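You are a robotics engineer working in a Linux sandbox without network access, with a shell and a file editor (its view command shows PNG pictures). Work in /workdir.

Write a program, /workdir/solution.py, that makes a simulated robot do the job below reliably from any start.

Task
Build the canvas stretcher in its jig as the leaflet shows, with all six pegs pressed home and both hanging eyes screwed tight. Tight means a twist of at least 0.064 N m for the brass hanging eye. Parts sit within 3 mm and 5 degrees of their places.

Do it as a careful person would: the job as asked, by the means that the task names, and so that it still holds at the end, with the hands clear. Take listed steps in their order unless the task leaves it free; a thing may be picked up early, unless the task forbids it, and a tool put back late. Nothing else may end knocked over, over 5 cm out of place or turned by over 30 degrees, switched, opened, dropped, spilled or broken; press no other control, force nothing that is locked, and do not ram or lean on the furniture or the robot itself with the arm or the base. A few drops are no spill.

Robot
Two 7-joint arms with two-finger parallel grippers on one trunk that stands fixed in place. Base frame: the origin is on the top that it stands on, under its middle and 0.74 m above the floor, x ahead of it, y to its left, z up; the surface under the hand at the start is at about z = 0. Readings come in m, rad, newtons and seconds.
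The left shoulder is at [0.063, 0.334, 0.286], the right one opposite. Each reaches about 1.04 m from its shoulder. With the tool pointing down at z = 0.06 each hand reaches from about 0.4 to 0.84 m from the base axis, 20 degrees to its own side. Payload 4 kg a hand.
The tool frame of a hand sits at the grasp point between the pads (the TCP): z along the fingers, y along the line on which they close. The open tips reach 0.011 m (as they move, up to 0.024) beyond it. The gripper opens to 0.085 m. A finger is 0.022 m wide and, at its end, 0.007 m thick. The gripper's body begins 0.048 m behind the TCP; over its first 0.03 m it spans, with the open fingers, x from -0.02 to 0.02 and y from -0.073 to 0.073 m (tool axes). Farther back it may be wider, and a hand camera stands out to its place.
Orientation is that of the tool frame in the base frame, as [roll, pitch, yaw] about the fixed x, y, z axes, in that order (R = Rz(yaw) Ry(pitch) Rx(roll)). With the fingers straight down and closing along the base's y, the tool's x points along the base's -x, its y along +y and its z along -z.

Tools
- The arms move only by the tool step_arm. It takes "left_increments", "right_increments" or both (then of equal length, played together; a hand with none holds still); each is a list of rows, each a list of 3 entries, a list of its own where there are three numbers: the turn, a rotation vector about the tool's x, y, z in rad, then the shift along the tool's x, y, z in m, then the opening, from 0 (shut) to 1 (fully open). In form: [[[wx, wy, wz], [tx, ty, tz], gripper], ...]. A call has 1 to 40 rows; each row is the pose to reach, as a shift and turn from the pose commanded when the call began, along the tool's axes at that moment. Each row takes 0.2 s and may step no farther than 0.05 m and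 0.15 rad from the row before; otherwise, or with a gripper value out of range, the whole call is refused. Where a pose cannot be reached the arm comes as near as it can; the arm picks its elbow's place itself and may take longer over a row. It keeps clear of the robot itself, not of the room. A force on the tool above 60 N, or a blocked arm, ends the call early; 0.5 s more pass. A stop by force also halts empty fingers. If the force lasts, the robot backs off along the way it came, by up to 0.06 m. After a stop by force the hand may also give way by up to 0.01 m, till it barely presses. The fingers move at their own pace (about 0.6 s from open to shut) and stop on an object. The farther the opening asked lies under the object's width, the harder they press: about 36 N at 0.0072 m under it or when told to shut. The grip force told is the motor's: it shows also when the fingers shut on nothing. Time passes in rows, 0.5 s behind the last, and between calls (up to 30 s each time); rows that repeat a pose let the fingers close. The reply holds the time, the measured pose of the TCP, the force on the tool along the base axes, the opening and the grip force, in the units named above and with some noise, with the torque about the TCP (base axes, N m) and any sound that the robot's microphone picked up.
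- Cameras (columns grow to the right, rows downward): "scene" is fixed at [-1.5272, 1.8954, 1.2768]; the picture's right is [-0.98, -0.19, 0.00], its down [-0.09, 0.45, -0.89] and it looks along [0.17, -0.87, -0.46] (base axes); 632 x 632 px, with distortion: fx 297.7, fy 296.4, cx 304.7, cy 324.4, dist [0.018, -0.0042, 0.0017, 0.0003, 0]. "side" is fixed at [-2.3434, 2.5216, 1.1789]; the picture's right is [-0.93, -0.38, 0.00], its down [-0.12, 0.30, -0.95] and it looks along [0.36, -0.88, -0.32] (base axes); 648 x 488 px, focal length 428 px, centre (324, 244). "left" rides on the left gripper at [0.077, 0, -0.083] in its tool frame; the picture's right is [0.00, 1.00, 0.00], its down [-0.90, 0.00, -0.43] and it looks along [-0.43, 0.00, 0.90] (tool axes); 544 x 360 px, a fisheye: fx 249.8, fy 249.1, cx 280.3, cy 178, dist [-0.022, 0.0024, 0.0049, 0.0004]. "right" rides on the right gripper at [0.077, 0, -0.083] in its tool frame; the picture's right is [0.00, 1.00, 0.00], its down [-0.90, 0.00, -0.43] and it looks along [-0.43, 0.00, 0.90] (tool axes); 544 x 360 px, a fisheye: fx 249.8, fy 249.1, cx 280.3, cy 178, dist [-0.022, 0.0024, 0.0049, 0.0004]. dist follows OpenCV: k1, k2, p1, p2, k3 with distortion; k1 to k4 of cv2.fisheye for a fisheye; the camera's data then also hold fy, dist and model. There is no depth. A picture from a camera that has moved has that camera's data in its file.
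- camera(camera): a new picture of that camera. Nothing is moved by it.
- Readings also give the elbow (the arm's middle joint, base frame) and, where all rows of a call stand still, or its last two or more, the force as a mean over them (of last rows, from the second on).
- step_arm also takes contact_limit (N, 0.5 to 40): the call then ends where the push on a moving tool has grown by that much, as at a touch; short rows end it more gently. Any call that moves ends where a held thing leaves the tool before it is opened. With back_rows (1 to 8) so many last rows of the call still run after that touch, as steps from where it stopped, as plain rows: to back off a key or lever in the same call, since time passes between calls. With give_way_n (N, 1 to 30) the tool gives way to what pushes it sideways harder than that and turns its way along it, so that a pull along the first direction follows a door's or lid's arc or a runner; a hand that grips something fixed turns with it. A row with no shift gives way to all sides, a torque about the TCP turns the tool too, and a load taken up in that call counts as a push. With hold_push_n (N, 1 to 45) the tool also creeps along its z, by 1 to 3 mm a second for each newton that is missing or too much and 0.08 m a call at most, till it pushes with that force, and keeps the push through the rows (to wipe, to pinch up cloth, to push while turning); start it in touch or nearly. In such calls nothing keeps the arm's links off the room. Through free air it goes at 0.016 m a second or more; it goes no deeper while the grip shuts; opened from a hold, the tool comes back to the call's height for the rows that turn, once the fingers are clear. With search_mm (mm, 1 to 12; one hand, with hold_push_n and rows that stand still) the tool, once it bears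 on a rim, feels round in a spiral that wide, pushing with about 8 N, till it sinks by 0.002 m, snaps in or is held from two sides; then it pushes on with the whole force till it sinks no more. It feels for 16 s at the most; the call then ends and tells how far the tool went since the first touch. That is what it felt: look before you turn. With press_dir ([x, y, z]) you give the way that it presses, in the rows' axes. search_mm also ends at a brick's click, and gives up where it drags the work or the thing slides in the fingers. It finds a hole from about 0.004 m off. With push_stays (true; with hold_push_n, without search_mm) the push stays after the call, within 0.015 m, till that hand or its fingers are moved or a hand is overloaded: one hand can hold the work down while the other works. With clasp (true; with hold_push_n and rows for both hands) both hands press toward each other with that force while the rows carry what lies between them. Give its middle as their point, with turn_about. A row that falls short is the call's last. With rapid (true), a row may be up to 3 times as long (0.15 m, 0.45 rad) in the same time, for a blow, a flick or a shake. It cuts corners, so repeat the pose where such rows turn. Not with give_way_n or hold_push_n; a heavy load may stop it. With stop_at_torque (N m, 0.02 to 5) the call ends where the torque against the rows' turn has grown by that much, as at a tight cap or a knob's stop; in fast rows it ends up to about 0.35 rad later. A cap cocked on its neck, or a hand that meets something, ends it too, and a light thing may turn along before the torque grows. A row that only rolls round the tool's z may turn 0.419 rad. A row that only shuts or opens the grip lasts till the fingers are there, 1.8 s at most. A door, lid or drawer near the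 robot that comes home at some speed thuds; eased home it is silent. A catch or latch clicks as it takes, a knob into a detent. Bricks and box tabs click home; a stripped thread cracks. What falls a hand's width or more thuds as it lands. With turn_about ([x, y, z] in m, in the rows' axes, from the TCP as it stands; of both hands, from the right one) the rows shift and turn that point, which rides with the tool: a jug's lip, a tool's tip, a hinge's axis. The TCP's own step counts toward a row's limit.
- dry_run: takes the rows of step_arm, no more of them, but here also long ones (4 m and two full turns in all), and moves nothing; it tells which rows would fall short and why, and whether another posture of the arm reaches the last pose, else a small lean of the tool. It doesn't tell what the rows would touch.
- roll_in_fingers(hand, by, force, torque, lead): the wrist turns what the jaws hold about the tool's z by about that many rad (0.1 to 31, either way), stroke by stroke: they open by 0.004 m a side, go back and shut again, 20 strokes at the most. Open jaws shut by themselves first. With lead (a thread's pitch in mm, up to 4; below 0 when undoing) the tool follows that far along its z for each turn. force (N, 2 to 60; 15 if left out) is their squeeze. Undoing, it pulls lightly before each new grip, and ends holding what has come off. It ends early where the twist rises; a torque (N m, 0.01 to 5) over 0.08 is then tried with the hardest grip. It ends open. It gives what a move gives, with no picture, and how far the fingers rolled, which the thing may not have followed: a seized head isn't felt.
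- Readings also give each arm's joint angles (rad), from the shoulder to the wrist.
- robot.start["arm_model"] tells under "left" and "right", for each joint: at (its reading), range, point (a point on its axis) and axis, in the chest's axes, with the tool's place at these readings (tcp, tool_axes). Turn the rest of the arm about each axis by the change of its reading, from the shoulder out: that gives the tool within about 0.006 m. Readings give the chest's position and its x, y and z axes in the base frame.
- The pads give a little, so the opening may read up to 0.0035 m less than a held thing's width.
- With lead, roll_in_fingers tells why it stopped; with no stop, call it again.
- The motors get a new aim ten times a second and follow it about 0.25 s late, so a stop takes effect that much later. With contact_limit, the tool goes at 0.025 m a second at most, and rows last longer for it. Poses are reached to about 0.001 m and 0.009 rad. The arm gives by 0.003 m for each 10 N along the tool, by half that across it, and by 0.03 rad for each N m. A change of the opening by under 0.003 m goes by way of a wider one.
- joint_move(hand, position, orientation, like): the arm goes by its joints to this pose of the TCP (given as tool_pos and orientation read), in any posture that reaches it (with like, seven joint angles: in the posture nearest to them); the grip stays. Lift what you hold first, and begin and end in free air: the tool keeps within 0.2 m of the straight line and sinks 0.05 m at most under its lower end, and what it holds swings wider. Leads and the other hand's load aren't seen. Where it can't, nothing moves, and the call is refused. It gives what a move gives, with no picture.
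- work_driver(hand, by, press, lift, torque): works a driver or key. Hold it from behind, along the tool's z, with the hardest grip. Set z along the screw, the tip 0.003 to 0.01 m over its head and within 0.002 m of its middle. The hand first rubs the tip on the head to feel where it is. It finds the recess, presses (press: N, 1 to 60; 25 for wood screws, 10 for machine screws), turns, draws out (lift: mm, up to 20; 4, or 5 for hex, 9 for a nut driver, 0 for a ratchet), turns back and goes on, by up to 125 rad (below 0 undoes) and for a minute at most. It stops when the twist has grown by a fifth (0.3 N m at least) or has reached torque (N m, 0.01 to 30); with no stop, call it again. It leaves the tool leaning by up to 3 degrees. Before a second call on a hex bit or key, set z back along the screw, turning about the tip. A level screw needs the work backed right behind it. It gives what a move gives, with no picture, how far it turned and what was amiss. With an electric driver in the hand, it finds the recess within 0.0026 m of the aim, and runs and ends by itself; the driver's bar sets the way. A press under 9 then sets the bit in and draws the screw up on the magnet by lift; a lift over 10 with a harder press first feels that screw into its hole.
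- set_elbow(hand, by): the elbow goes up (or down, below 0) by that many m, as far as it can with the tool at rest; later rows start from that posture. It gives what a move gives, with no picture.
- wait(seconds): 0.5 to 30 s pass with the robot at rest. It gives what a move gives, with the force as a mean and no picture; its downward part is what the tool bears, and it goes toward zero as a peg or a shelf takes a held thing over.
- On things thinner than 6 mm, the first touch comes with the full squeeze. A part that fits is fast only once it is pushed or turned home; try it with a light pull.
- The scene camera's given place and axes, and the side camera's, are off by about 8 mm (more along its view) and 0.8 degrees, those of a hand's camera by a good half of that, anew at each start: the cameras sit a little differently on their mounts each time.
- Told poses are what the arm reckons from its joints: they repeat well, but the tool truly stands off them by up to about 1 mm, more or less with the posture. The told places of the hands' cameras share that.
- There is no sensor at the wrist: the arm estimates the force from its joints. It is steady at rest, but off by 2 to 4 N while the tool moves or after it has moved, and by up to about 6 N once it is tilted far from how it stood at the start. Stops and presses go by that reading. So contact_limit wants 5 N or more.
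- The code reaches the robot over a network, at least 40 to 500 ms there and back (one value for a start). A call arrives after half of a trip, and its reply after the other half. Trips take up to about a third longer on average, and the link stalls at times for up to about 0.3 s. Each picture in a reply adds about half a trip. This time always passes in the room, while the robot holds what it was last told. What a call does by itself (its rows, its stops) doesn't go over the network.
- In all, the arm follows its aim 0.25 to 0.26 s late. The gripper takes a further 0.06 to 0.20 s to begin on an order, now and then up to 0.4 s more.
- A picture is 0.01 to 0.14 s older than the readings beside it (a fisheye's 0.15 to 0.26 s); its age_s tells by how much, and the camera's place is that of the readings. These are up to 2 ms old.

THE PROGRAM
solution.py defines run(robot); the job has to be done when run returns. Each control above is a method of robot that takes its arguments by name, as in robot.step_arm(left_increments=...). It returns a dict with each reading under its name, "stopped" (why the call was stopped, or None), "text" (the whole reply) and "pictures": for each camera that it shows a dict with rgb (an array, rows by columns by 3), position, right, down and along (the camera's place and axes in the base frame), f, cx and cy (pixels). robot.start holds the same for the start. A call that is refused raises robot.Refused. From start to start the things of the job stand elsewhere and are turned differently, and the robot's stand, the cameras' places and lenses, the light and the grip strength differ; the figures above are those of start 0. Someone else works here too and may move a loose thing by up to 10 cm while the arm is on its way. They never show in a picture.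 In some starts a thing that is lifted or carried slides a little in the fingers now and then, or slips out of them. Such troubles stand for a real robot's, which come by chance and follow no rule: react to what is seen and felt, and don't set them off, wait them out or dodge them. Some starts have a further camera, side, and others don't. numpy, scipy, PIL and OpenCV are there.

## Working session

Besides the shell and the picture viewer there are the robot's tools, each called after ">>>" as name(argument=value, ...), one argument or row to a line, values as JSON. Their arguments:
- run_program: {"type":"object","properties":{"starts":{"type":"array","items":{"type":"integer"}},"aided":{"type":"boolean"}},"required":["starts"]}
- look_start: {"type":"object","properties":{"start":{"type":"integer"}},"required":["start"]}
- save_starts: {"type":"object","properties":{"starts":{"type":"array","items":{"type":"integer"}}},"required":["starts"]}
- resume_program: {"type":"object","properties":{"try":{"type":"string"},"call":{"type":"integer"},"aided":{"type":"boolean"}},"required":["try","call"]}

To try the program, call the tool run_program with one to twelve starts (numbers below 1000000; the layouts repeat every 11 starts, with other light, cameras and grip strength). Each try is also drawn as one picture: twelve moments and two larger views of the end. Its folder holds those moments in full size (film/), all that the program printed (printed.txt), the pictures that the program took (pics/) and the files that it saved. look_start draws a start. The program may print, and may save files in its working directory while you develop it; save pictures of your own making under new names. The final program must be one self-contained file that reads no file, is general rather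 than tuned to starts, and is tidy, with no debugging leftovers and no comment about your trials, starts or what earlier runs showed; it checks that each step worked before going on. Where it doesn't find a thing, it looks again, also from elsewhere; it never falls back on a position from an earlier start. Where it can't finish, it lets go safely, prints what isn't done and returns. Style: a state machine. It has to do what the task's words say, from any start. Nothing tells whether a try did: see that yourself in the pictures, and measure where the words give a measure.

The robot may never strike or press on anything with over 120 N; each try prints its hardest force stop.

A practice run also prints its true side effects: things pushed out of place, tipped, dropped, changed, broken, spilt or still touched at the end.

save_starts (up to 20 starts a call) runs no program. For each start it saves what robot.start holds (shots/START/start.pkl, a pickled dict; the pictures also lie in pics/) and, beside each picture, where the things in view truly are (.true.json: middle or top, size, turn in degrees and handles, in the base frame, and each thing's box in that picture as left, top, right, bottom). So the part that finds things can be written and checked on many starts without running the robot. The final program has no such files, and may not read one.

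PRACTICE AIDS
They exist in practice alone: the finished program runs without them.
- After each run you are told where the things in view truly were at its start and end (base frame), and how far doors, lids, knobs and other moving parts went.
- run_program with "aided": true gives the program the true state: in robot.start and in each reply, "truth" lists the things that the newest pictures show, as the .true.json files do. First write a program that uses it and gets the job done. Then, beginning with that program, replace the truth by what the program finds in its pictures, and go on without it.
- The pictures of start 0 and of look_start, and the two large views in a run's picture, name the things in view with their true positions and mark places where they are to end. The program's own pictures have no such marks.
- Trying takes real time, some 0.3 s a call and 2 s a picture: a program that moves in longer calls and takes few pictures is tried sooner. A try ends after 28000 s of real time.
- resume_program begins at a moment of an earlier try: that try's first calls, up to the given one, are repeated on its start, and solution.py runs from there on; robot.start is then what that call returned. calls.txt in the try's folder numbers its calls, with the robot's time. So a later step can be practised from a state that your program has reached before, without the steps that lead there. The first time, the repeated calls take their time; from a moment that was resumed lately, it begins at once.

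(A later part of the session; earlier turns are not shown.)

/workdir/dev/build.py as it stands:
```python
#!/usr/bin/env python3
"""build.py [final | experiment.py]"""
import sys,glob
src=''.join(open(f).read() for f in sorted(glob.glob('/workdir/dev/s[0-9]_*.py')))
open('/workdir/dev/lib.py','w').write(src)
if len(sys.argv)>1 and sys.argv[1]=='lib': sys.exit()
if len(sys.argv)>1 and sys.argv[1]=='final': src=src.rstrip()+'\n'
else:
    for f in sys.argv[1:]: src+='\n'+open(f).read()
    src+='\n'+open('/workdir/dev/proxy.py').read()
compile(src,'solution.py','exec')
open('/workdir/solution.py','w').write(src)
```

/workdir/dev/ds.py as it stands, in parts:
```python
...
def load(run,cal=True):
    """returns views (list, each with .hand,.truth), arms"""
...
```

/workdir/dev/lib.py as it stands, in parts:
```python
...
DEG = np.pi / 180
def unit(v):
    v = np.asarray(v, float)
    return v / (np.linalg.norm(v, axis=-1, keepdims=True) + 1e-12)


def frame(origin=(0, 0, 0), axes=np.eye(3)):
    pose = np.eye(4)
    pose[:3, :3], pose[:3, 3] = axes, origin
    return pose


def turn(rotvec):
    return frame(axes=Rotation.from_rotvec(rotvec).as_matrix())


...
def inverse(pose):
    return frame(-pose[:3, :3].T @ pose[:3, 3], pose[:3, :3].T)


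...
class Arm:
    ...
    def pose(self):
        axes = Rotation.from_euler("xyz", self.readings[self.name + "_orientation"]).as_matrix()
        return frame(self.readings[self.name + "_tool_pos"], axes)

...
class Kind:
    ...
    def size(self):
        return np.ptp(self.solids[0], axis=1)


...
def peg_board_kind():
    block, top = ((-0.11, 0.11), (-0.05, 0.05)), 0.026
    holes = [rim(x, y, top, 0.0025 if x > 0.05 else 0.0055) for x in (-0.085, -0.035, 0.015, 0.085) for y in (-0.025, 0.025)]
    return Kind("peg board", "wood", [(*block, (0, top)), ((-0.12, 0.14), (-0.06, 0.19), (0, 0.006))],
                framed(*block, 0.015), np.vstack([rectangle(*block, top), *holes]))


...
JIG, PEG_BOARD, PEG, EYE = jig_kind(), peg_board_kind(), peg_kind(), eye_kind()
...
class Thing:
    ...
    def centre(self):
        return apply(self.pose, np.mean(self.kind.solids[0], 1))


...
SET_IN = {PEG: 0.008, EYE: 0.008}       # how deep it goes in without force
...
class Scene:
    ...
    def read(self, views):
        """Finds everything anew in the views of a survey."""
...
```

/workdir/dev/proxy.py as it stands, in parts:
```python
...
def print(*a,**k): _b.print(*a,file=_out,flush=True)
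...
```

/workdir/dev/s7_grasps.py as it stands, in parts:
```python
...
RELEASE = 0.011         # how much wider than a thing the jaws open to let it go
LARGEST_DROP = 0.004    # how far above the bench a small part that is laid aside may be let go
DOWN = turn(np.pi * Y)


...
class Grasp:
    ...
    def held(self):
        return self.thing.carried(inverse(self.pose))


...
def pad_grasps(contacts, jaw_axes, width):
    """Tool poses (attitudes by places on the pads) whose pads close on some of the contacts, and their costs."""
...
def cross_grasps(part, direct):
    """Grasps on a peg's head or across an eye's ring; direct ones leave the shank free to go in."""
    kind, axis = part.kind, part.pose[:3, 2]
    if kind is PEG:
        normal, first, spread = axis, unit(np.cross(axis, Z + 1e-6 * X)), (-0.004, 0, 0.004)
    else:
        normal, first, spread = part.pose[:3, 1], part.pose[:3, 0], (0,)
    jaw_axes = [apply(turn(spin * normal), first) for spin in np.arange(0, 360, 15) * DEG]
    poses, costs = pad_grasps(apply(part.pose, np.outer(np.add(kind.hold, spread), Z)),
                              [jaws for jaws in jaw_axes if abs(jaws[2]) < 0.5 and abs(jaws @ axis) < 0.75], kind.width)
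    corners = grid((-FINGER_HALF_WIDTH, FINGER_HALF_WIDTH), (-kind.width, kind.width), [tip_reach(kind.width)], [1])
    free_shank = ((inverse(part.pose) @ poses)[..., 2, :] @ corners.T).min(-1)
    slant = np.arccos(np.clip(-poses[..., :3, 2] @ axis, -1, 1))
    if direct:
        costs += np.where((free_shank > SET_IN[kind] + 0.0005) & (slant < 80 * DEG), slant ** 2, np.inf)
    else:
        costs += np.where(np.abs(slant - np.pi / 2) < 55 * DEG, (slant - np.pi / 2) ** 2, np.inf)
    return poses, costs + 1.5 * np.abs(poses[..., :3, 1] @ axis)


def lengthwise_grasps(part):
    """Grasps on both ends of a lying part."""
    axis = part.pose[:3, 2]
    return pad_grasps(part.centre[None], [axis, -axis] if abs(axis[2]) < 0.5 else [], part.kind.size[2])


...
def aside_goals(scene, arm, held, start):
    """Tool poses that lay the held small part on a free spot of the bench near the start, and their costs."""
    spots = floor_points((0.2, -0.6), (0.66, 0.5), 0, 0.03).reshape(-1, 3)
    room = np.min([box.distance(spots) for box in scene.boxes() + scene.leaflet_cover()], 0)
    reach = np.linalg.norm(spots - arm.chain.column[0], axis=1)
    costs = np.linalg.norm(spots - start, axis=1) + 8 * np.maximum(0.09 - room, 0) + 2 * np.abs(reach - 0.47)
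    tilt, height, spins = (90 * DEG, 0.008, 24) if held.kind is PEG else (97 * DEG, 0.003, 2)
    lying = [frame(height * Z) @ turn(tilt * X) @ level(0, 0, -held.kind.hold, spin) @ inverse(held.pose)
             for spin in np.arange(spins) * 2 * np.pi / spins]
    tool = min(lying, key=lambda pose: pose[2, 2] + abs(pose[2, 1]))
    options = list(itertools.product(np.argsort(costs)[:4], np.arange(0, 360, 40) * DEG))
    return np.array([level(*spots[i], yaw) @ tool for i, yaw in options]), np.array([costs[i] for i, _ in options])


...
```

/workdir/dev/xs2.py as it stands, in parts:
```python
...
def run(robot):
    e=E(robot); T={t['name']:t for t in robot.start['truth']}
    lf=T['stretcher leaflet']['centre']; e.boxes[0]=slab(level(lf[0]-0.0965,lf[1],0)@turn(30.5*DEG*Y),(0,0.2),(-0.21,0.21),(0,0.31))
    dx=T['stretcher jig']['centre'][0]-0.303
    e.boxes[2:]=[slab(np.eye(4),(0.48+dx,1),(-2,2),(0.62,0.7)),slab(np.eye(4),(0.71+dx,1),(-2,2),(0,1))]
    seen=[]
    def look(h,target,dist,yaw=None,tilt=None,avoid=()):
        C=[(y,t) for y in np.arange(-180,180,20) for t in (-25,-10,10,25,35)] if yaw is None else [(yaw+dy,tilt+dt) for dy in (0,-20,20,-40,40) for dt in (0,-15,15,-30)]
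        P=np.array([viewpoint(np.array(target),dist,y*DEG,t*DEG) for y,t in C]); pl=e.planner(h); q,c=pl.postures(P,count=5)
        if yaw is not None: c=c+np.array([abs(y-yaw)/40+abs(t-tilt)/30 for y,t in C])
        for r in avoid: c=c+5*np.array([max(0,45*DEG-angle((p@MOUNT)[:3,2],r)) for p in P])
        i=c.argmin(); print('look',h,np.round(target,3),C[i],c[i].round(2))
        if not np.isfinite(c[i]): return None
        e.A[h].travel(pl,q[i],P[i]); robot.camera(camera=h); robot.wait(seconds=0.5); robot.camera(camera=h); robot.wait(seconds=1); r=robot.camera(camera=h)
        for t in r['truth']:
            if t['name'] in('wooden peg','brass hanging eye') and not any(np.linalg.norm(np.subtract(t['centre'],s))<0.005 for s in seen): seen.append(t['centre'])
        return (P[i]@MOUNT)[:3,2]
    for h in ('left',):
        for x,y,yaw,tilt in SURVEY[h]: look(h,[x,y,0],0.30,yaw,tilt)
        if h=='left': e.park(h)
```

View /tmp/m.png

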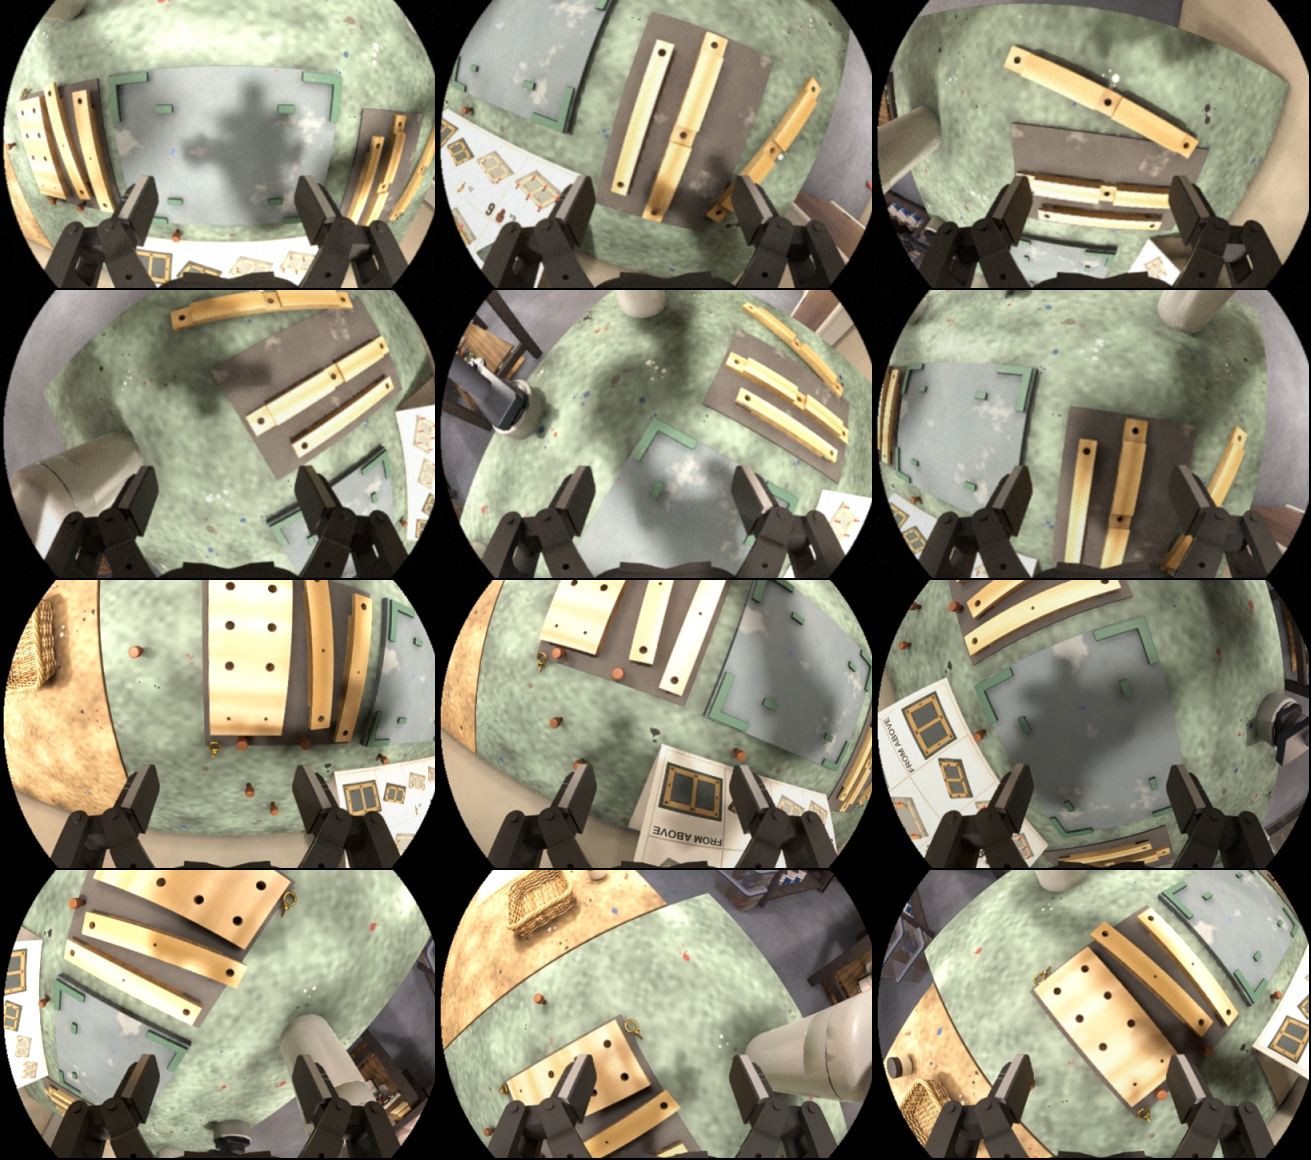

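```bash
cd /workdir; cat > /tmp/a.py <<'E'
from ds import *
import pickle
for s in range(13,24):
    L=pickle.load(open(f'/workdir/runs/013_start{s}/log.pkl','rb'))
    T=[]
    for n,k,r in L:
        for t in r.get('truth') or []:
            if 'yaw' in t and not any(t['name']==u['name'] and np.linalg.norm(np.subtract(t['centre'],u['centre']))<0.02 for u in T): T.append(t)
    print('start',s,'layout',s%11)
    for nm in ('wooden peg','brass hanging eye','stretcher jig','peg board','stretcher bar','brace'):
        print('   ',nm,'; '.join('%d,%d,%d y%d t%d'%(*(np.array(t['centre'])*1e3),t['yaw'],t['tilt']) for t in T if nm in t['name']))
E
dev/py /tmp/a.py; dev/py /tmp/t13.py 0 5 > /tmp/o1 & dev/py /tmp/t13.py 5 10 > /tmp/o2; wait; cat /tmp/o1 /tmp/o2
```

```text
start 13 layout 2
    wooden peg 377,-528,7 y160 t77; 477,-394,20 y-73 t0; 179,-215,14 y-106 t0; 150,-317,14 y-95 t0; 414,-577,14 y127 t0; 521,-470,14 y-74 t0
    brass hanging eye 308,-475,28 y102 t5; 482,-251,5 y110 t86
    stretcher jig 353,-60,13 y-90 t0
    peg board 353,-385,13 y-90 t0
    stretcher bar 400,398,9 y1 t0; 348,234,15 y2 t0; 353,-288,15 y0 t0; 353,-350,15 y0 t0
    brace 386,192,15 y-179 t0
start 14 layout 3
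    wooden peg 624,-383,14 y-143 t0; 568,-436,14 y114 t0; 335,-597,14 y-145 t0; 466,-456,20 y-63 t0; 518,-153,14 y75 t0; 467,-360,20 y7 t0
    brass hanging eye 216,-478,5 y-167 t85; 489,-496,6 y-95 t75
    stretcher jig 353,-60,13 y-90 t0
    peg board 353,-385,13 y-90 t0
    stretcher bar 400,423,12 y-17 t3; 428,274,15 y2 t0; 353,-288,15 y0 t0; 330,-353,15 y-173 t0
    brace 430,210,15 y2 t0
start 15 layout 4
    wooden peg 616,-341,14 y-134 t0; 373,-565,14 y-95 t0; 165,-318,14 y144 t0; 253,-518,14 y-116 t0; 418,-565,14 y9 t0; 325,-389,20 y-25 t0
    brass hanging eye 519,-472,4 y-91 t97; 453,-518,6 y-75 t94
    stretcher jig 353,-60,13 y-90 t0
    peg board 353,-385,13 y-90 t0
    stretcher bar 430,322,15 y175 t0; 360,237,15 y0 t0; 353,-288,15 y0 t0; 353,-350,15 y0 t0
    brace 360,173,15 y0 t0
start 16 layout 5
    wooden peg 204,-519,14 y-60 t0; 254,-507,23 y-75 t10; 456,-488,8 y-82 t90; 440,-423,14 y80 t0; 400,-594,14 y101 t0; 195,-392,20 y-60 t0
    brass hanging eye 174,-262,8 y-93 t90; 421,-311,10 y-77 t97
    stretcher jig 303,-60,13 y-90 t0
    peg board 303,-385,13 y-90 t0
    stretcher bar 360,420,14 y-32 t3; 362,301,15 y-6 t0; 303,-288,15 y0 t0; 303,-350,15 y0 t0
    brace 225,216,15 y-8 t0
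start 17 layout 6
    wooden peg 521,-342,14 y-137 t0; 433,-545,14 y92 t0; 174,-211,14 y-35 t0; 274,-535,14 y-38 t180; 516,-300,14 y132 t0; 328,-537,8 y-177 t90; 382,-566,8 y112 t90
    brass hanging eye 221,-506,9 y-12 t113; 518,-142,4 y159 t97
    stretcher jig 353,-60,13 y-90 t0
    peg board 353,-385,13 y-90 t0
    stretcher bar 328,403,12 y-23 t3; 315,243,15 y-3 t0; 353,-288,15 y0 t0; 353,-350,15 y0 t0
    brace 312,179,15 y-3 t0
start 18 layout 7
    wooden peg 150,-324,14 y-129 t0; 351,-550,14 y-3 t0; 164,-224,14 y175 t0; 151,-414,8 y-74 t90; 648,-333,14 y-170 t0; 400,-586,14 y91 t0; 405,-545,8 y-84 t90
    brass hanging eye 457,-392,10 y79 t97; 236,-542,4 y-135 t97
    stretcher jig 353,-60,13 y-90 t0
    peg board 353,-385,13 y-90 t0
    stretcher bar 367,319,15 y-7 t0; 359,256,15 y-7 t0; 353,-288,15 y0 t0; 340,-345,15 y0 t0
    brace 351,192,15 y-7 t0
start 19 layout 8
    wooden peg 458,-311,14 y-60 t0; 297,-390,20 y173 t0; 359,-548,14 y25 t180; 541,-439,14 y-114 t0; 166,-409,10 y-99 t99; 493,-381,14 y82 t0
    brass hanging eye 123,-465,4 y163 t97; 136,-336,4 y-175 t97; 92,-382,4 y147 t97
    stretcher jig 303,-60,13 y-90 t0
    peg board 303,-385,13 y-90 t0
    stretcher bar 361,314,15 y9 t0; 309,234,15 y-3 t0; 303,-288,15 y0 t0; 303,-350,15 y0 t0
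    brace 306,170,15 y-3 t0
start 20 layout 9
    wooden peg 215,-369,14 y47 t0; 242,-547,14 y20 t180; 567,-354,14 y30 t0; 302,-575,14 y-116 t0; 181,-439,14 y40 t0; 643,-376,14 y-4 t0
    brass hanging eye 202,-316,4 y-104 t97; 310,-518,5 y77 t87
    stretcher jig 353,-60,13 y-90 t0
    peg board 353,-385,13 y-90 t0
    stretcher bar 313,403,13 y46 t2; 353,250,15 y4 t0; 353,-288,15 y0 t0; 353,-350,15 y0 t0
    brace 293,182,15 y-174 t0
start 21 layout 10
    wooden peg 76,-240,14 y25 t0; 430,-390,23 y-41 t10; 284,-519,8 y169 t90; 536,-406,14 y33 t0; 391,-557,14 y32 t0; 147,-288,14 y126 t0
    brass hanging eye 176,-460,4 y-95 t97; 205,-556,4 y142 t97
    stretcher jig 303,-60,13 y-90 t0
    peg board 
    stretcher bar 347,411,14 y-22 t4; 375,290,15 y1 t0; 320,-278,15 y2 t0; 321,-340,15 y2 t0
    brace 470,245,15 y-2 t0
start 22 layout 0
    wooden peg 90,-511,14 y125 t0; 300,-520,14 y-136 t0; 539,-311,14 y165 t0; 439,-480,14 y-91 t0; 478,-482,8 y97 t90; 480,-545,14 y-2 t0
    brass hanging eye 477,-406,4 y168 t97; 157,-250,4 y-17 t97
    stretcher jig 303,-60,13 y-90 t0
    peg board 303,-385,13 y-90 t0
    stretcher bar 300,300,15 y1 t0; 496,398,9 y171 t0; 303,-288,15 y0 t0; 303,-350,15 y0 t0
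    brace 303,172,15 y1 t0
start 23 layout 1
    wooden peg 459,-608,14 y-57 t0; 374,-395,24 y110 t1; 362,-571,14 y-78 t0; 170,-558,14 y-53 t0; 183,-392,14 y118 t0; 490,-453,14 y-103 t0
    brass hanging eye 483,-513,8 y117 t105; 489,-282,6 y119 t76
    stretcher jig 353,-60,13 y-90 t0
    peg board 353,-385,13 y-90 t0
    stretcher bar 319,349,15 y25 t0; 339,252,15 y6 t0; 353,-288,15 y0 t0; 353,-350,15 y0 t0
    brace 221,170,15 y-172 t0
013_start13
  peg q0.92 [ 376 -527    7] t78 right True cost 4.7 lean 30 gap 30 pad 3,4  0.6s
  eye q0.91 [ 307 -475   29] t4 right True cost 1.6 lean 1 gap 36 pad 3,7  0.6s
  eye q0.89 [ 480 -251    7] t87 right False cost 3.4 lean 30 gap 50 pad -6,2  1.1s
013_start14
  eye q0.92 [ 490 -498    7] t70 right True cost 4.3 lean 0 gap 36 pad 3,4  0.4s
  eye q0.92 [ 216 -480    4] t88 NONE 1.2s
013_start15
  eye q0.93 [ 521 -473    4] t100 right False cost 2.6 lean 2 gap 36 pad 6,2  1.1s
  eye q0.90 [ 454 -519    6] t93 right False cost 3.4 lean 30 gap 50 pad 9,2  1.0s
013_start16
  peg q0.93 [ 457 -488    9] t91 right True cost 5.1 lean 30 gap 30 pad 3,2  0.4s
  eye q0.85 [ 175 -263    8] t89 right True cost 4.5 lean 45 gap 30 pad 9,2  0.3s
  eye q0.81 [ 422 -311   11] t100 right False cost 3.3 lean 1 gap 36 pad 9,2  1.2s
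013_start17
  peg q0.80 [ 275 -536   17] t179 right False cost 4.3 lean 60 gap 30 pad -6,4  1.3s
  peg q0.95 [ 329 -537    9] t90 right True cost 4.8 lean 45 gap 30 pad -3,4  0.4s
  eye q0.92 [ 518 -142    4] t99 right False cost 2.9 lean 0 gap 36 pad 6,2  1.1s
  eye q0.81 [ 221 -508    6] t114 right True cost 6.3 lean 60 gap 36 pad -9,2  0.1s
013_start18
  eye q0.80 [ 457 -391   11] t94 right False cost 2.9 lean 2 gap 36 pad 9,2  1.2s
  eye q0.84 [ 236 -540    5] t95 right False cost 3.7 lean 7 gap 36 pad 6,2  1.1s
013_start19
  peg q0.90 [ 359 -546   15] t179 right False cost 4.7 lean 60 gap 30 pad -6,4  0.9s
  peg q0.93 [ 166 -408   11] t107 right True cost 6.6 lean 61 gap 30 pad -6,0  0.1s
  eye q0.93 [ 136 -335    5] t100 NONE 1.2s
  eye q0.93 [ 123 -464    5] t100 right True cost 4.8 lean 60 gap 36 pad -9,2  0.2s
013_start20
  peg q0.84 [ 243 -547   16] t179 NONE 1.7s
  eye q0.91 [ 203 -316    4] t96 right True cost 4.2 lean 60 gap 36 pad -9,2  0.3s
  eye q0.91 [ 311 -518    5] t84 right False cost 3.6 lean 16 gap 50 pad -9,2  1.1s
013_start22
  peg q0.92 [ 479 -482    9] t87 right True cost 5.5 lean 15 gap 30 pad -0,4  0.4s
  eye q0.86 [ 478 -406    5] t98 right True cost 4.9 lean 45 gap 36 pad -9,2  0.2s
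  eye q0.88 [ 158 -251    3] t93 right False cost 5.1 lean 30 gap 36 pad 9,2  1.1s
013_start23
  eye q0.93 [ 483 -514    8] t108 right False cost 3.8 lean 16 gap 36 pad -9,2  1.0s
  eye q0.83 [ 489 -283    6] t75 right True cost 4.9 lean 32 gap 36 pad 9,2  0.3s
```

```bash
cd /workdir; cat > /tmp/a.py <<'E'
from ds import *
import pickle
for s in range(13,24):
    L=pickle.load(open(f'/workdir/runs/013_start{s}/log.pkl','rb'))
    T=[]; out=[]
    for i,(n,k,r) in enumerate(L):
        for t in r.get('truth') or []:
            if 'yaw' in t:
                m=[u for u in T if t['name']==u['name'] and np.linalg.norm(np.subtract(t['centre'],u['centre']))<0.004]
                if m: m[0]['last']=i
                else: T.append(dict(t,first=i,last=i))
    print('start',s,'calls',len(L))
    for nm,n in (('wooden peg',6),('brass hanging eye',2),('stretcher jig',1),('peg board',1),('stretcher bar',4),('brace',1)):
        U=[t for t in T if nm in t['name']]
        if len(U)>n: print('   ',nm,'; '.join('%d,%d,%d y%d t%d [%d-%d]'%(*(np.array(t['centre'])*1e3),t['yaw'],t['tilt'],t['first'],t['last']) for t in U))
E
dev/py /tmp/a.py; ls runs/013_start19; cat runs/013_start19/calls.txt | head -20; ls shots | head -30
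```

```text
start 13 calls 62
start 14 calls 59
start 15 calls 59
start 16 calls 58
start 17 calls 64
    wooden peg 521,-342,14 y-137 t0 [0-63]; 433,-545,14 y92 t0 [0-49]; 174,-211,14 y-35 t0 [0-63]; 274,-535,14 y-38 t180 [0-63]; 516,-300,14 y132 t0 [0-63]; 328,-537,8 y-177 t90 [0-63]; 382,-566,8 y112 t90 [50-58]
    brass hanging eye 221,-506,9 y-12 t113 [0-37]; 518,-142,4 y159 t97 [0-63]; 224,-509,4 y-22 t97 [38-52]
    peg board 353,-385,13 y-90 t0 [0-37]; 368,-393,13 y-85 t0 [38-63]
    stretcher bar 328,403,12 y-23 t3 [0-63]; 315,243,15 y-3 t0 [0-63]; 353,-288,15 y0 t0 [0-37]; 353,-350,15 y0 t0 [0-37]; 360,-296,15 y5 t0 [38-63]; 365,-358,15 y5 t0 [38-63]
start 18 calls 63
    wooden peg 150,-324,14 y-129 t0 [0-62]; 351,-550,14 y-3 t0 [0-47]; 164,-224,14 y175 t0 [0-62]; 151,-414,8 y-74 t90 [0-62]; 648,-333,14 y-170 t0 [0-62]; 400,-586,14 y91 t0 [0-58]; 405,-545,8 y-84 t90 [48-58]
start 19 calls 58
    brass hanging eye 123,-465,4 y163 t97 [0-33]; 136,-336,4 y-175 t97 [0-57]; 92,-382,4 y147 t97 [34-50]
start 20 calls 58
start 21 calls 1
start 22 calls 60
start 23 calls 60
calls.txt
film
film.png
log.pkl
out.txt
pics
printed.txt
solution.py
1 2.8 s joint_move
2 2.9 s camera
3 5.5 s joint_move
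4 5.6 s camera
5 17.4 s joint_move
6 17.5 s camera
7 21.1 s joint_move
8 21.1 s camera
9 24.8 s joint_move
10 24.9 s camera
11 27.4 s joint_move
12 27.5 s camera
13 30.0 s joint_move
14 31.7 s joint_move
15 31.8 s camera
16 33.9 s joint_move
17 33.9 s camera
18 36.2 s joint_move
19 36.2 s camera
20 40.6 s joint_move
0
1
10
11
12
2
3
4
5
6
7
8
9
```

```bash
cd /workdir; dev/py /tmp/t15.py; sed -n 1,80p dev/xbase.py
```

```text
013_start14
[[ 0.878 -0.446  0.177  0.213]
 [ 0.166 -0.063 -0.984 -0.461]
 [ 0.45   0.893  0.019  0.005]
 [ 0.     0.     0.     1.   ]]
right cross fit 0 ik 56 both 0 [-3.6e+00 -3.9e+00 -4.0e+00 -1.0e+03 -3.1e+00 -3.4e+00 -3.6e+00 -1.0e+03
 -1.7e+00 -2.1e+00 -2.4e+00 -2.6e+00 -1.0e+03 -1.0e-01 -6.0e-01 -9.0e-01
 -1.0e+00 -1.0e+00]
right len fit 1 ik 7 both 0 [-1.2  0.7  0.4  0.4  0.7 -1.2 -0.6]
None
left cross fit 0 ik 12 both 0 [   -1.4    -1.6    -1.6    -3.  -1000.  -1000.    -18.9    -1.6    -1.4
 -1000.     -3.  -1000. ]
left len fit 1 ik 0 both 0 []
None
013_start19
[[-0.989 -0.088 -0.119  0.138]
 [-0.133  0.177  0.975 -0.353]
 [-0.065  0.98  -0.187  0.009]
 [ 0.     0.     0.     1.   ]]
right cross fit 2 ik 0 both 0 []
right len fit 0 ik 4 both 0 [ -0.6  -0.7 -20.5  -0.6]
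None
left cross fit 2 ik 0 both 0 []
left len fit 0 ik 5 both 0 [ -0.6  -0.7 -20.5  -0.6  -0.5]
None
013_start20
[[ 1.     0.003 -0.013  0.243]
 [ 0.003 -1.     0.005 -0.547]
 [-0.013 -0.005 -1.     0.03 ]
 [ 0.     0.     0.     1.   ]]
right cross fit 55 ik 159 both 43 [-1000.  -1000.  -1000.      7.9    10.1 -1000.  -1000.  -1000.      7.8
    10.1 -1000.  -1000.  -1000.      7.8    10.  -1000.  -1000.  -1000. ]
None
left cross fit 55 ik 12 both 3 [-13.3   0.6 -13.3  -0.1 -13.3  -0.1   7.7  -0.4   7.7  -0.4   7.7  -0.5]
None
DOWN=frame(axes=np.diag([-1.,1,-1]))
def tool(p,yaw=0,pitch=0): return frame(p)@turn(yaw*Z)@turn(pitch*Y)@DOWN
class E:
    def __init__(s,robot):
        s.robot=robot; rd=dict(robot.start); s.A={h:Arm(robot,h,rd) for h in('left','right')}
        s.boxes=[slab(level(0.4965,-0.06,0)@turn(30.5*DEG*Y),(0,0.2),(-0.21,0.21),(0,0.31)),slab(level(.303,-.06,0),(-.132,.132),(-.17,.17),(0,.035)),
           slab(np.eye(4),(0.48,1),(-2,2),(0.62,0.7)),slab(np.eye(4),(0.71,1),(-2,2),(0,1))]
    def planner(s,h,load=None): return Planner(s.A[h],s.A['left' if h=='right' else 'right'],s.boxes,s.A[h].gap,load)
    def to(s,h,starts,ends=None,load=None):
        P=s.planner(h,load); starts=np.array(starts); ends=None if ends is None else np.array(ends)
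        q,c=P.postures(starts,ends); i=c.argmin(); print('costs',c.round(1))
        assert np.isfinite(c[i]); s.A[h].travel(P,q[i],starts[i]); return i
    def park(s,h): s.to(h,[tool([0.25,0.55 if h=='left' else -0.62,0.2],y) for y in np.arange(-3,3,0.5)])
    def shot(s,h,name=None):
        r=s.robot.camera(camera=h)
        for t in r.get('truth',[]):
            if name and name in t['name']: print('   truth',t['name'],t['centre'],t['yaw'],t['tilt'])
```

```bash
cd /workdir; cat dev/x1.py dev/x2.py dev/x3.py | head -120; grep -v "^  #.*camera" runs/008_start0/out.txt | cut -c1-220 | head -90
```

```text
def run(robot):
    e=E(robot); D=np.radians
    def bar(h,c,z0,yaw,L,w,off,t,tyaw,dz=0.004):
        a=e.A[h]; B=level(*c,z0,yaw)
        G=[B@turn(k*Z)@tool([off,0,dz+tip_reach(w)]) for k in (0,np.pi)]
        a.set_gap(w+0.018)
        i=e.to(h,[moved(g,0.05*Z) for g in G],G); a.settle(G[i]); a.set_gap(0); a.go(moved(G[i],0.05*Z))
        held=inverse(G[i])@B
        load=np.c_[apply(held,grid(np.linspace(-L/2,L/2,12),[0],[0.009])),np.full(12,0.018)]
        G=[level(*t,0.017,tyaw+k)@inverse(held) for k in (0,np.pi)]
        i=e.to(h,[moved(g,0.045*Z) for g in G],G,load); g=G[i]; print('goal',g[:3,3].round(4))
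        a.settle(moved(g,0.012*Z)); print(rotvec_of((a.pose@inverse(g))[:3,:3]).round(4)); e.shot(h)
        a.go(moved(a.aim,-0.018*Z),step=0.002,contact_limit=6)
        if a.pose[2,3]>g[2,3]+0.002: a.go(a.aim,rest=2,hold_push_n=10,search_mm=3)
        a.set_gap(w+0.012); a.go(moved(g,0.08*Z)); e.shot(h,'bar')
    h='left'
    bar(h,(0.3,0.3),0.006,D(1),.305,0.032,0.025,(0.303-0.0985,-0.06),D(-90))
    bar(h,(0.496,0.398),0.0,D(-9),.305,0.032,0.025,(0.303+0.0985,-0.06),D(-90))
    bar(h,(0.303,0.172),0.006,D(1),.229,0.024,0.0,(0.303,-0.06),D(0))
    e.park(h)
    h='right'
    bar(h,(0.303,-0.288),0.006,0,.229,0.032,0.03,(0.303,-0.06+0.1365),0)
    bar(h,(0.303,-0.35),0.006,0,.229,0.032,0.03,(0.303,-0.06-0.1365),0)
    e.A[h].set_gap(0.085); e.to(h,[tool([0.33,-0.06,0.2],y,0.43) for y in (0,np.pi)]); e.shot(h,'r')
def grasp_pose(point,axis,tilt,gap,flip=False,corner=None):
    """lying part: axis toward tip; tool leans back by tilt; low corner at point"""
    y=unit(np.cross(Z,axis)); z=-Z*np.cos(tilt)+unit(axis*[1,1,0])*np.sin(tilt)
    T=along([0,0,0],z,-y if flip else y)
    c=apply(T,[[s*0.011,0,tip_reach(gap)] for s in(-1,1)]); c=c[c[:,2].argmin()]
    return moved(T,point-c)
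def run(robot):
    e=E(robot); D=np.radians; h='right'; a=e.A[h]; TOP=0.035
    def insert(held,xy,depth,load=None):
        G=[level(*xy,TOP,k)@inverse(held) for k in np.arange(0,6.2,0.5)]
        i=e.to(h,[moved(g,0.025*Z) for g in G],G); g=G[i]; print('goal',g[:3,3].round(4))
        a.settle(moved(g,0.002*Z)); e.shot(h,'peg' if depth>0.0135 or depth<0.007 else 'eye')
        a.go(moved(a.aim,-(depth+0.002)*Z),step=0.002,contact_limit=6); print('depth',g[2,3]-a.pose[2,3])
        return g
    a.set_gap(0.035)
    # upright peg, tilted grasp
    P=level(0.439,-0.48,0)
    G=[frame([0.439,-0.48,0.023])@tool([0,0,0],y,s*0.6)@frame([0,0,-0.019]) for y,s in ((1.57,1),(-1.57,-1),(1.57,-1),(-1.57,1))]
    i=e.to(h,[g@frame([0,0,-0.05]) for g in G],G); a.settle(G[i]); a.set_gap(0); a.go(moved(G[i],0.05*Z))
    g=insert(inverse(G[i])@P,(0.4015,-0.06),0.010); a.set_gap(0.03); a.go(a.aim@frame([0,0,-0.04])); e.shot(h,'peg')
    a.set_gap(0); G=[tool([0.4015,-0.06,TOP+0.0285+0.024],y) for y in (0,1.57,3.14,-1.57)]
    i=e.to(h,[moved(g,0.02*Z) for g in G],G); a.go(moved(G[i],-0.02*Z),step=0.002,contact_limit=6); print('depth',G[i][2,3]-a.pose[2,3])
    for k in range(8):
        a.go(moved(a.aim,-0.0015*Z),rest=3); print('depth',G[i][2,3]-a.pose[2,3])
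    a.go(moved(G[i],0.04*Z)); a.set_gap(0.035); e.shot(h,'peg')
    # eye
    ax=unit([-np.sin(D(12)),-np.cos(D(12)),0]); ax3=unit(ax+Z*np.tan(D(7))); ring=np.array([0.477,-0.406,0.004])-0.008*ax3
    Ey=along(ring+0.027*ax3,-ax3,np.cross(Z,ax))
    G=[grasp_pose(ring*[1,1,0]+[0,0,0.0003],ax,D(48),0.022,f) for f in (0,1)]
    i=e.to(h,[g@frame([0,0,-0.05]) for g in G],G); e.shot(h); a.go(moved(G[i],0.004*Z)); a.settle(G[i]); a.set_gap(0); print('gripped'); a.go(moved(G[i],0.05*Z)); e.shot(h,'eye')
    g=insert(inverse(G[i])@Ey,(0.303,-0.1965),0.008); e.shot(h,'eye')
    a.set_gap(0.035); a.go(a.aim@frame([0,0,-0.04])); e.shot(h,'eye')
def run(robot):
    e=E(robot); D=np.radians; h='right'; a=e.A[h]; TOP=0.035
    def roll(**k):
        r=robot.roll_in_fingers(hand=h,**k); a.readings.update(r); print('   yaw',np.degrees(r['right_orientation'][2]).round(1)); e.shot(h,'brass'); return r
    roll(by=1.5,torque=0.03,lead=1.6)
    for tq in (0.02,0.03,0.04,0.05,0.064,0.08,0.08,0.1,0.13,0.16,0.2,0.26,0.35,0.5):
        r=roll(by=0.7,torque=tq,lead=1.6,force=30)
        if 'crack' in r['text']: break
  #1 step_arm r  t 179.2 [0.33, -0.0602, 0.2] F [-0.8, 1.2, -0.1] M [-0.15, -0.07, -0.06] gap 0.0352 0.0
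costs [0.3 0.9 0.8 1.6]
  #2 joint_move r  t 182.1 [0.4388, -0.4416, 0.0799] F [0.4, -0.9, 0.0] M [0.09, -0.05, -0.03] gap 0.0352 0.0
  #3 step_arm r  t 183.9 [0.4387, -0.4693, 0.0379] F [-0.1, -1.7, -1.8] M [0.0, -0.01, 0.02] gap 0.0352 0.0
  #4 step_arm r  t 185.2 [0.4387, -0.4691, 0.0392] F [-0.5, -1.3, -2.0] M [-0.07, -0.1, 0.08] gap 0.0352 0.1
  #5 step_arm r  t 186.7 [0.4387, -0.4691, 0.0391] F [-0.1, -1.4, -2.0] M [-0.05, -0.09, -0.01] gap 0.0352 0.1
  #6 step_arm r  t 188.1 [0.4397, -0.4689, 0.0381] F [0.0, -0.4, -1.7] M [-0.06, -0.05, 0.08] gap 0.0352 0.2
  #7 step_arm r  t 189.6 [0.4397, -0.4689, 0.0381] F [-0.3, -0.2, -1.9] M [-0.1, -0.1, 0.09] gap 0.016 35.4
  #8 step_arm r  t 191.3 [0.4385, -0.4692, 0.0883] F [-0.5, -0.7, -1.4] M [-0.02, -0.1, 0.08] gap 0.016 36.3
costs [0.5 0.4 0.4 0.6 1.9 2.8 1.7 1.6 1.7 1.8 1.1 0.7 0.5]
  #9 joint_move r  t 194.2 [0.3958, -0.0502, 0.099] F [-0.2, -1.7, -0.3] M [0.23, -0.14, 0.12] gap 0.016 36.2
goal [ 0.3964 -0.0506  0.0737]
  #10 step_arm r  t 195.8 [0.3963, -0.0507, 0.0758] F [-0.6, -0.4, -0.4] M [0.08, -0.27, 0.0] gap 0.016 35.5
  #11 step_arm r  t 197.2 [0.3963, -0.0506, 0.0757] F [-0.7, -0.6, 0.1] M [0.13, -0.25, 0.0] gap 0.016 35.3
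  #12 step_arm r  t 198.7 [0.3963, -0.0507, 0.0758] F [-0.7, -0.9, -0.7] M [0.1, -0.24, 0.05] gap 0.016 35.6
  #13 step_arm r  t 200.0 [0.3963, -0.0506, 0.0755] F [-0.6, -0.4, -0.2] M [0.05, -0.17, 0.06] gap 0.016 35.3
   truth brass hanging eye [0.477, -0.406, 0.004] 168.0 97
   truth brass hanging eye [0.157, -0.25, 0.004] -17.0 97
  #15 step_arm r {'contact_limit': 6} t 203.0 [0.3965, -0.0502, 0.0642] F [-1.6, -1.0, 2.6] M [0.07, -0.24, 0.23] gap 0.016 35.2
depth 0.009481376683283846
  #16 step_arm r  t 204.5 [0.3966, -0.0504, 0.0637] F [-0.7, -0.9, -1.1] M [0.07, -0.24, 0.2] gap 0.0304 0.1
  #17 step_arm r  t 205.9 [0.3853, -0.0306, 0.0961] F [-1.4, -1.0, 0.4] M [0.2, -0.15, 0.15] gap 0.0304 0.1
   truth wooden peg [0.09, -0.511, 0.014] 125.0 0
   truth wooden peg [0.3, -0.52, 0.014] -136.0 0
   truth wooden peg [0.539, -0.311, 0.014] 165.0 0
   truth wooden peg [0.401, -0.061, 0.04] -63.0 0
   truth wooden peg [0.478, -0.482, 0.008] 97.0 90
   truth wooden peg [0.48, -0.545, 0.014] -2.0 0
  #19 step_arm r  t 208.3 [0.3852, -0.0305, 0.0961] F [-0.6, -0.7, 1.0] M [0.18, -0.11, 0.1] gap 0.0 29.1
costs [1.  0.3 0.5 1. ]
  #20 joint_move r  t 211.0 [0.4012, -0.0604, 0.1078] F [-1.6, 0.5, -0.3] M [-0.19, -0.17, 0.05] gap 0.0 28.7
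  #21 step_arm r {'contact_limit': 6} t 216.0 [0.4018, -0.0597, 0.0767] F [-0.6, 0.5, 0.1] M [-0.23, -0.12, 0.2] gap 0.0 29.0
     >> stopped in row 19 (right hand): the force on the tool changed by as much as was asked; the commanded pose now lies on the row's line, as far along as the tool got
depth 0.01079999999999999
  #22 step_arm r  t 217.8 [0.4021, -0.0594, 0.0766] F [-0.2, 0.5, 1.9] M [-0.12, -0.13, 0.2] gap 0.0 26.6
depth 0.010899999999999993
  #23 step_arm r  t 219.6 [0.4017, -0.0595, 0.0765] F [0.3, 0.6, 4.3] M [-0.08, -0.06, 0.16] gap 0.0 25.8
depth 0.010999999999999996
  #24 step_arm r  t 221.4 [0.402, -0.0594, 0.0764] F [-1.0, -0.1, 7.2] M [-0.18, 0.01, 0.16] gap 0.0 26.2
depth 0.011099999999999999
  #25 step_arm r  t 223.2 [0.4022, -0.0594, 0.0757] F [-1.5, 0.8, 8.5] M [-0.11, -0.15, 0.13] gap 0.0 25.9
depth 0.011799999999999991
  #26 step_arm r  t 225.1 [0.4021, -0.0594, 0.075] F [-2.0, -0.2, 11.2] M [-0.26, -0.17, 0.09] gap 0.0 27.0
depth 0.012499999999999997
  #27 step_arm r  t 226.9 [0.402, -0.0594, 0.0722] F [-1.7, 0.7, 8.4] M [-0.13, -0.2, 0.17] gap 0.0 25.7
     >> heard: snap
depth 0.015299999999999994
  #28 step_arm r  t 228.7 [0.4019, -0.0594, 0.071] F [-1.6, -0.5, 8.5] M [-0.11, -0.23, 0.19] gap 0.0 25.8
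depth 0.0165
  #29 step_arm r  t 230.5 [0.402, -0.0594, 0.0706] F [-2.3, -1.1, 12.1] M [-0.2, -0.16, 0.11] gap 0.0 25.7
depth 0.0169
  #30 step_arm r  t 232.4 [0.4011, -0.0608, 0.1277] F [-1.6, 0.4, -0.4] M [-0.02, -0.23, 0.06] gap 0.0 29.7
  #31 step_arm r  t 234.0 [0.4012, -0.0607, 0.1273] F [-1.7, 0.4, -0.3] M [-0.04, -0.24, 0.03] gap 0.0348 0.0
   truth wooden peg [0.401, -0.061, 0.033] -63.0 0
   truth peg board [0.303, -0.385, 0.013] -90.0 0
costs [inf 0.6]
  #33 joint_move r  t 237.2 [0.4708, -0.2938, 0.1768] F [-1.5, -1.3, 0.4] M [0.17, -0.23, 0.25] gap 0.0348 0.0
  #34 joint_move r  t 239.2 [0.489, -0.3524, 0.0578] F [-0.4, -2.2, -0.5] M [0.22, -0.1, 0.18] gap 0.0348 0.1
  #36 step_arm r  t 241.5 [0.4808, -0.3883, 0.0285] F [0.1, -2.0, -1.1] M [0.13, 0.02, 0.15] gap 0.0348 0.2
  #37 step_arm r  t 243.0 [0.4812, -0.3884, 0.0247] F [0.6, -1.2, -0.6] M [0.06, 0.0, 0.14] gap 0.0348 0.0
  #38 step_arm r  t 244.4 [0.4812, -0.3884, 0.0247] F [0.8, -0.9, -0.6] M [-0.02, 0.03, 0.14] gap 0.0348 0.0
  #39 step_arm r  t 245.8 [0.4798, -0.3886, 0.0237] F [0.1, -1.3, -0.3] M [-0.02, -0.14, 0.19] gap 0.0348 0.1
  #40 step_arm r  t 247.2 [0.4806, -0.3871, 0.0238] F [0.5, -0.9, -0.9] M [-0.04, -0.03, 0.08] gap 0.0348 0.0
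  #41 step_arm r  t 249.1 [0.4809, -0.3873, 0.0244] F [1.6, -0.4, -0.1] M [-0.06, 0.01, 0.14] gap 0.022 35.5
gripped
  #42 step_arm r  t 250.7 [0.4803, -0.3879, 0.0743] F [-0.7, -1.3, -2.4] M [-0.28, -0.16, 0.15] gap 0.022 35.9
   truth brass hanging eye [0.476, -0.406, 0.054] 168.0 97
costs [0.8 0.8 0.9 0.9 0.9 1.2 inf inf inf inf 0.9 0.7 0.8]
  #44 joint_move r  t 255.9 [0.3727, -0.2711, 0.1398] F [0.0, 0.9, -2.3] M [-0.29, 0.19, 0.34] gap 0.022 35.8
  #45 joint_move r  t 258.7 [0.3189, -0.2125, 0.0949] F [-0.6, 0.4, -3.2] M [-0.03, 0.13, 0.32] gap 0.022 35.5
goal [ 0.3189 -0.2123  0.0696]
  #46 step_arm r  t 260.3 [0.3183, -0.2125, 0.0712] F [-1.1, 1.1, -2.8] M [-0.01, 0.15, 0.35] gap 0.022 35.7
  #47 step_arm r  t 261.7 [0.3195, -0.2125, 0.0712] F [-1.7, 1.6, -3.2] M [-0.07, 0.15, 0.26] gap 0.022 35.9
  #48 step_arm r  t 263.1 [0.3185, -0.2128, 0.0723] F [-1.2, 2.3, -3.3] M [-0.08, 0.17, 0.37] gap 0.022 35.5
  #49 step_arm r  t 264.6 [0.3194, -0.2118, 0.0719] F [-0.8, 0.9, -2.9] M [-0.06, 0.21, 0.32] gap 0.022 35.7
   truth brass hanging eye [0.303, -0.196, 0.056] -133.0 1
   truth brass hanging eye [0.157, -0.25, 0.004] -17.0 97
  #51 step_arm r {'contact_limit': 6} t 267.5 [0.3194, -0.212, 0.0616] F [-1.4, 0.8, -1.8] M [-0.16, 0.18, 0.38] gap 0.022 36.2
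depth 0.007967957155509756
   truth brass hanging eye [0.303, -0.196, 0.046] -133.0 1
   truth brass hanging eye [0.157, -0.25, 0.004] -17.0 97
  #53 step_arm r  t 269.6 [0.3195, -0.212, 0.0617] F [-1.2, 0.7, -1.5] M [-0.12, 0.18, 0.33] gap 0.0355 0.0
  #54 step_arm r  t 271.0 [0.3401, -0.2329, 0.0881] F [-1.6, 1.4, -2.6] M [-0.08, 0.02, 0.14] gap 0.0355 0.0
   truth brass hanging eye [0.303, -0.196, 0.046] -133.0 0
   truth brass hanging eye [0.157, -0.25, 0.004] -17.0 97
real time 78 cpu 1
```

```bash
cd /workdir; python3 - <<'E'
p='dev/s7_grasps.py'; s=open(p).read()
s=s.replace('''LARGEST_DROP = 0.004 ''','''LARGEST_DROP = 0.006 ''')
s=s.replace('''    free_shank = ((inverse(part.pose) @ poses)[..., 2, :] @ corners.T).min(-1)
    slant = np.arccos(np.clip(-poses[..., :3, 2] @ axis, -1, 1))
    if direct:
        costs += np.where((free_shank > SET_IN[kind] + 0.0005) & (slant < 80 * DEG), slant ** 2, np.inf)
    else:
        costs += np.where(np.abs(slant - np.pi / 2) < 55 * DEG, (slant - np.pi / 2) ** 2, np.inf)
''','''    on_part = inverse(part.pose) @ poses
    corners = on_part[..., :3, :] @ corners.T
    slant = np.arccos(np.clip(-on_part[..., 2, 2], -1, 1))
    if direct:
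        costs += np.where((corners[..., 2, :].min(-1) > SET_IN[kind] + 0.0005) & (slant < 80 * DEG), slant ** 2, np.inf)
    else:
        overhang = (unit(on_part[..., None, :2, 2]) @ corners[..., :2, :]).max((-2, -1)) - LYING_HEIGHT[kind]
        costs += np.where(np.abs(slant - np.pi / 2) < 65 * DEG, (slant - np.pi / 2) ** 2 + 200 * np.maximum(overhang, 0), np.inf)
''')
s=s.replace('''    axis = part.pose[:3, 2]
    return pad_grasps(part.centre[None], [axis, -axis] if abs(axis[2]) < 0.5 else [], part.kind.size[2])
''','''    axis, length = part.pose[:3, 2], part.kind.size[2]
    jaws = unit(axis * [1, 1, 0])
    contact = part.centre - abs(axis[2]) * length / 2 * Z
    return pad_grasps(contact[None], [jaws, -jaws] if abs(axis[2]) < 0.3 else [], length)
''')
s=s.replace('''DOWN = turn(np.pi * Y)
''','''LYING_HEIGHT = {PEG: 0.008, EYE: 0.003}     # of the place where a lying part is gripped
DOWN = turn(np.pi * Y)
''')
s=s.replace('''    tilt, height, spins = (90 * DEG, 0.008, 24) if held.kind is PEG else (97 * DEG, 0.003, 2)
    lying = [frame(height * Z) @''','''    tilt, spins = (90 * DEG, 24) if held.kind is PEG else (97 * DEG, 2)
    lying = [frame(LYING_HEIGHT[held.kind] * Z) @''')
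open(p,'w').write(s)
E
dev/py /tmp/t13.py 0 5 > /tmp/o1 & (sleep 2; dev/py /tmp/t13.py 5 10 > /tmp/o2); wait; cat /tmp/o1 /tmp/o2
```

```text
013_start13
  peg q0.92 [ 376 -527    7] t78 right True cost 4.7 lean 30 gap 30 pad 3,4  0.6s
  eye q0.91 [ 307 -475   29] t4 right True cost 1.6 lean 1 gap 36 pad 3,7  0.5s
  eye q0.89 [ 480 -251    7] t87 right False cost 3.7 lean 30 gap 50 pad -6,3  1.0s
013_start14
  eye q0.92 [ 490 -498    7] t70 right True cost 4.3 lean 0 gap 36 pad 3,4  0.4s
  eye q0.92 [ 216 -480    4] t88 NONE 1.3s
013_start15
  eye q0.93 [ 521 -473    4] t100 right False cost 2.5 lean 2 gap 36 pad 6,2  1.1s
  eye q0.90 [ 454 -519    6] t93 right False cost 3.3 lean 45 gap 50 pad 8,3  1.0s
013_start16
  peg q0.93 [ 457 -488    9] t91 right True cost 5.1 lean 30 gap 30 pad 3,2  0.4s
  eye q0.85 [ 175 -263    8] t89 right True cost 4.5 lean 45 gap 30 pad 9,2  0.3s
  eye q0.81 [ 422 -311   11] t100 right False cost 3.1 lean 1 gap 36 pad -6,2  1.1s
013_start17
  peg q0.80 [ 275 -536   17] t179 right False cost 4.3 lean 60 gap 30 pad -6,0  1.6s
  peg q0.95 [ 329 -537    9] t90 right True cost 4.8 lean 45 gap 30 pad -3,4  0.4s
  eye q0.92 [ 518 -142    4] t99 right False cost 2.8 lean 0 gap 36 pad 6,2  1.1s
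  eye q0.81 [ 221 -508    6] t114 right True cost 6.3 lean 60 gap 36 pad -9,2  0.1s
013_start18
  eye q0.80 [ 457 -391   11] t94 right False cost 2.8 lean 0 gap 50 pad 9,4  1.2s
  eye q0.84 [ 236 -540    5] t95 right False cost 3.2 lean 30 gap 50 pad -8,3  1.1s
013_start19
  peg q0.90 [ 359 -546   15] t179 right False cost 4.5 lean 45 gap 30 pad -3,0  1.4s
  peg q0.93 [ 166 -408   11] t107 right True cost 6.6 lean 61 gap 30 pad -6,0  0.1s
  eye q0.93 [ 136 -335    5] t100 NONE 1.3s
  eye q0.93 [ 123 -464    5] t100 right True cost 4.8 lean 60 gap 36 pad -9,2  0.2s
013_start20
  peg q0.84 [ 243 -547   16] t179 right False cost 4.1 lean 60 gap 30 pad -6,0  1.6s
  eye q0.91 [ 203 -316    4] t96 right True cost 4.2 lean 60 gap 36 pad -9,2  0.2s
  eye q0.91 [ 311 -518    5] t84 right False cost 5.4 lean 11 gap 36 pad 9,2  0.9s
013_start22
  peg q0.92 [ 479 -482    9] t87 right True cost 5.5 lean 15 gap 30 pad -0,4  0.4s
  eye q0.86 [ 478 -406    5] t98 right True cost 4.9 lean 45 gap 36 pad -9,2  0.2s
  eye q0.88 [ 158 -251    3] t93 right False cost 5.0 lean 30 gap 36 pad 9,2  1.1s
013_start23
  eye q0.93 [ 483 -514    8] t108 right False cost 3.6 lean 30 gap 36 pad -9,2  1.0s
  eye q0.83 [ 489 -283    6] t75 right True cost 4.9 lean 32 gap 36 pad 9,2  0.3s
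```

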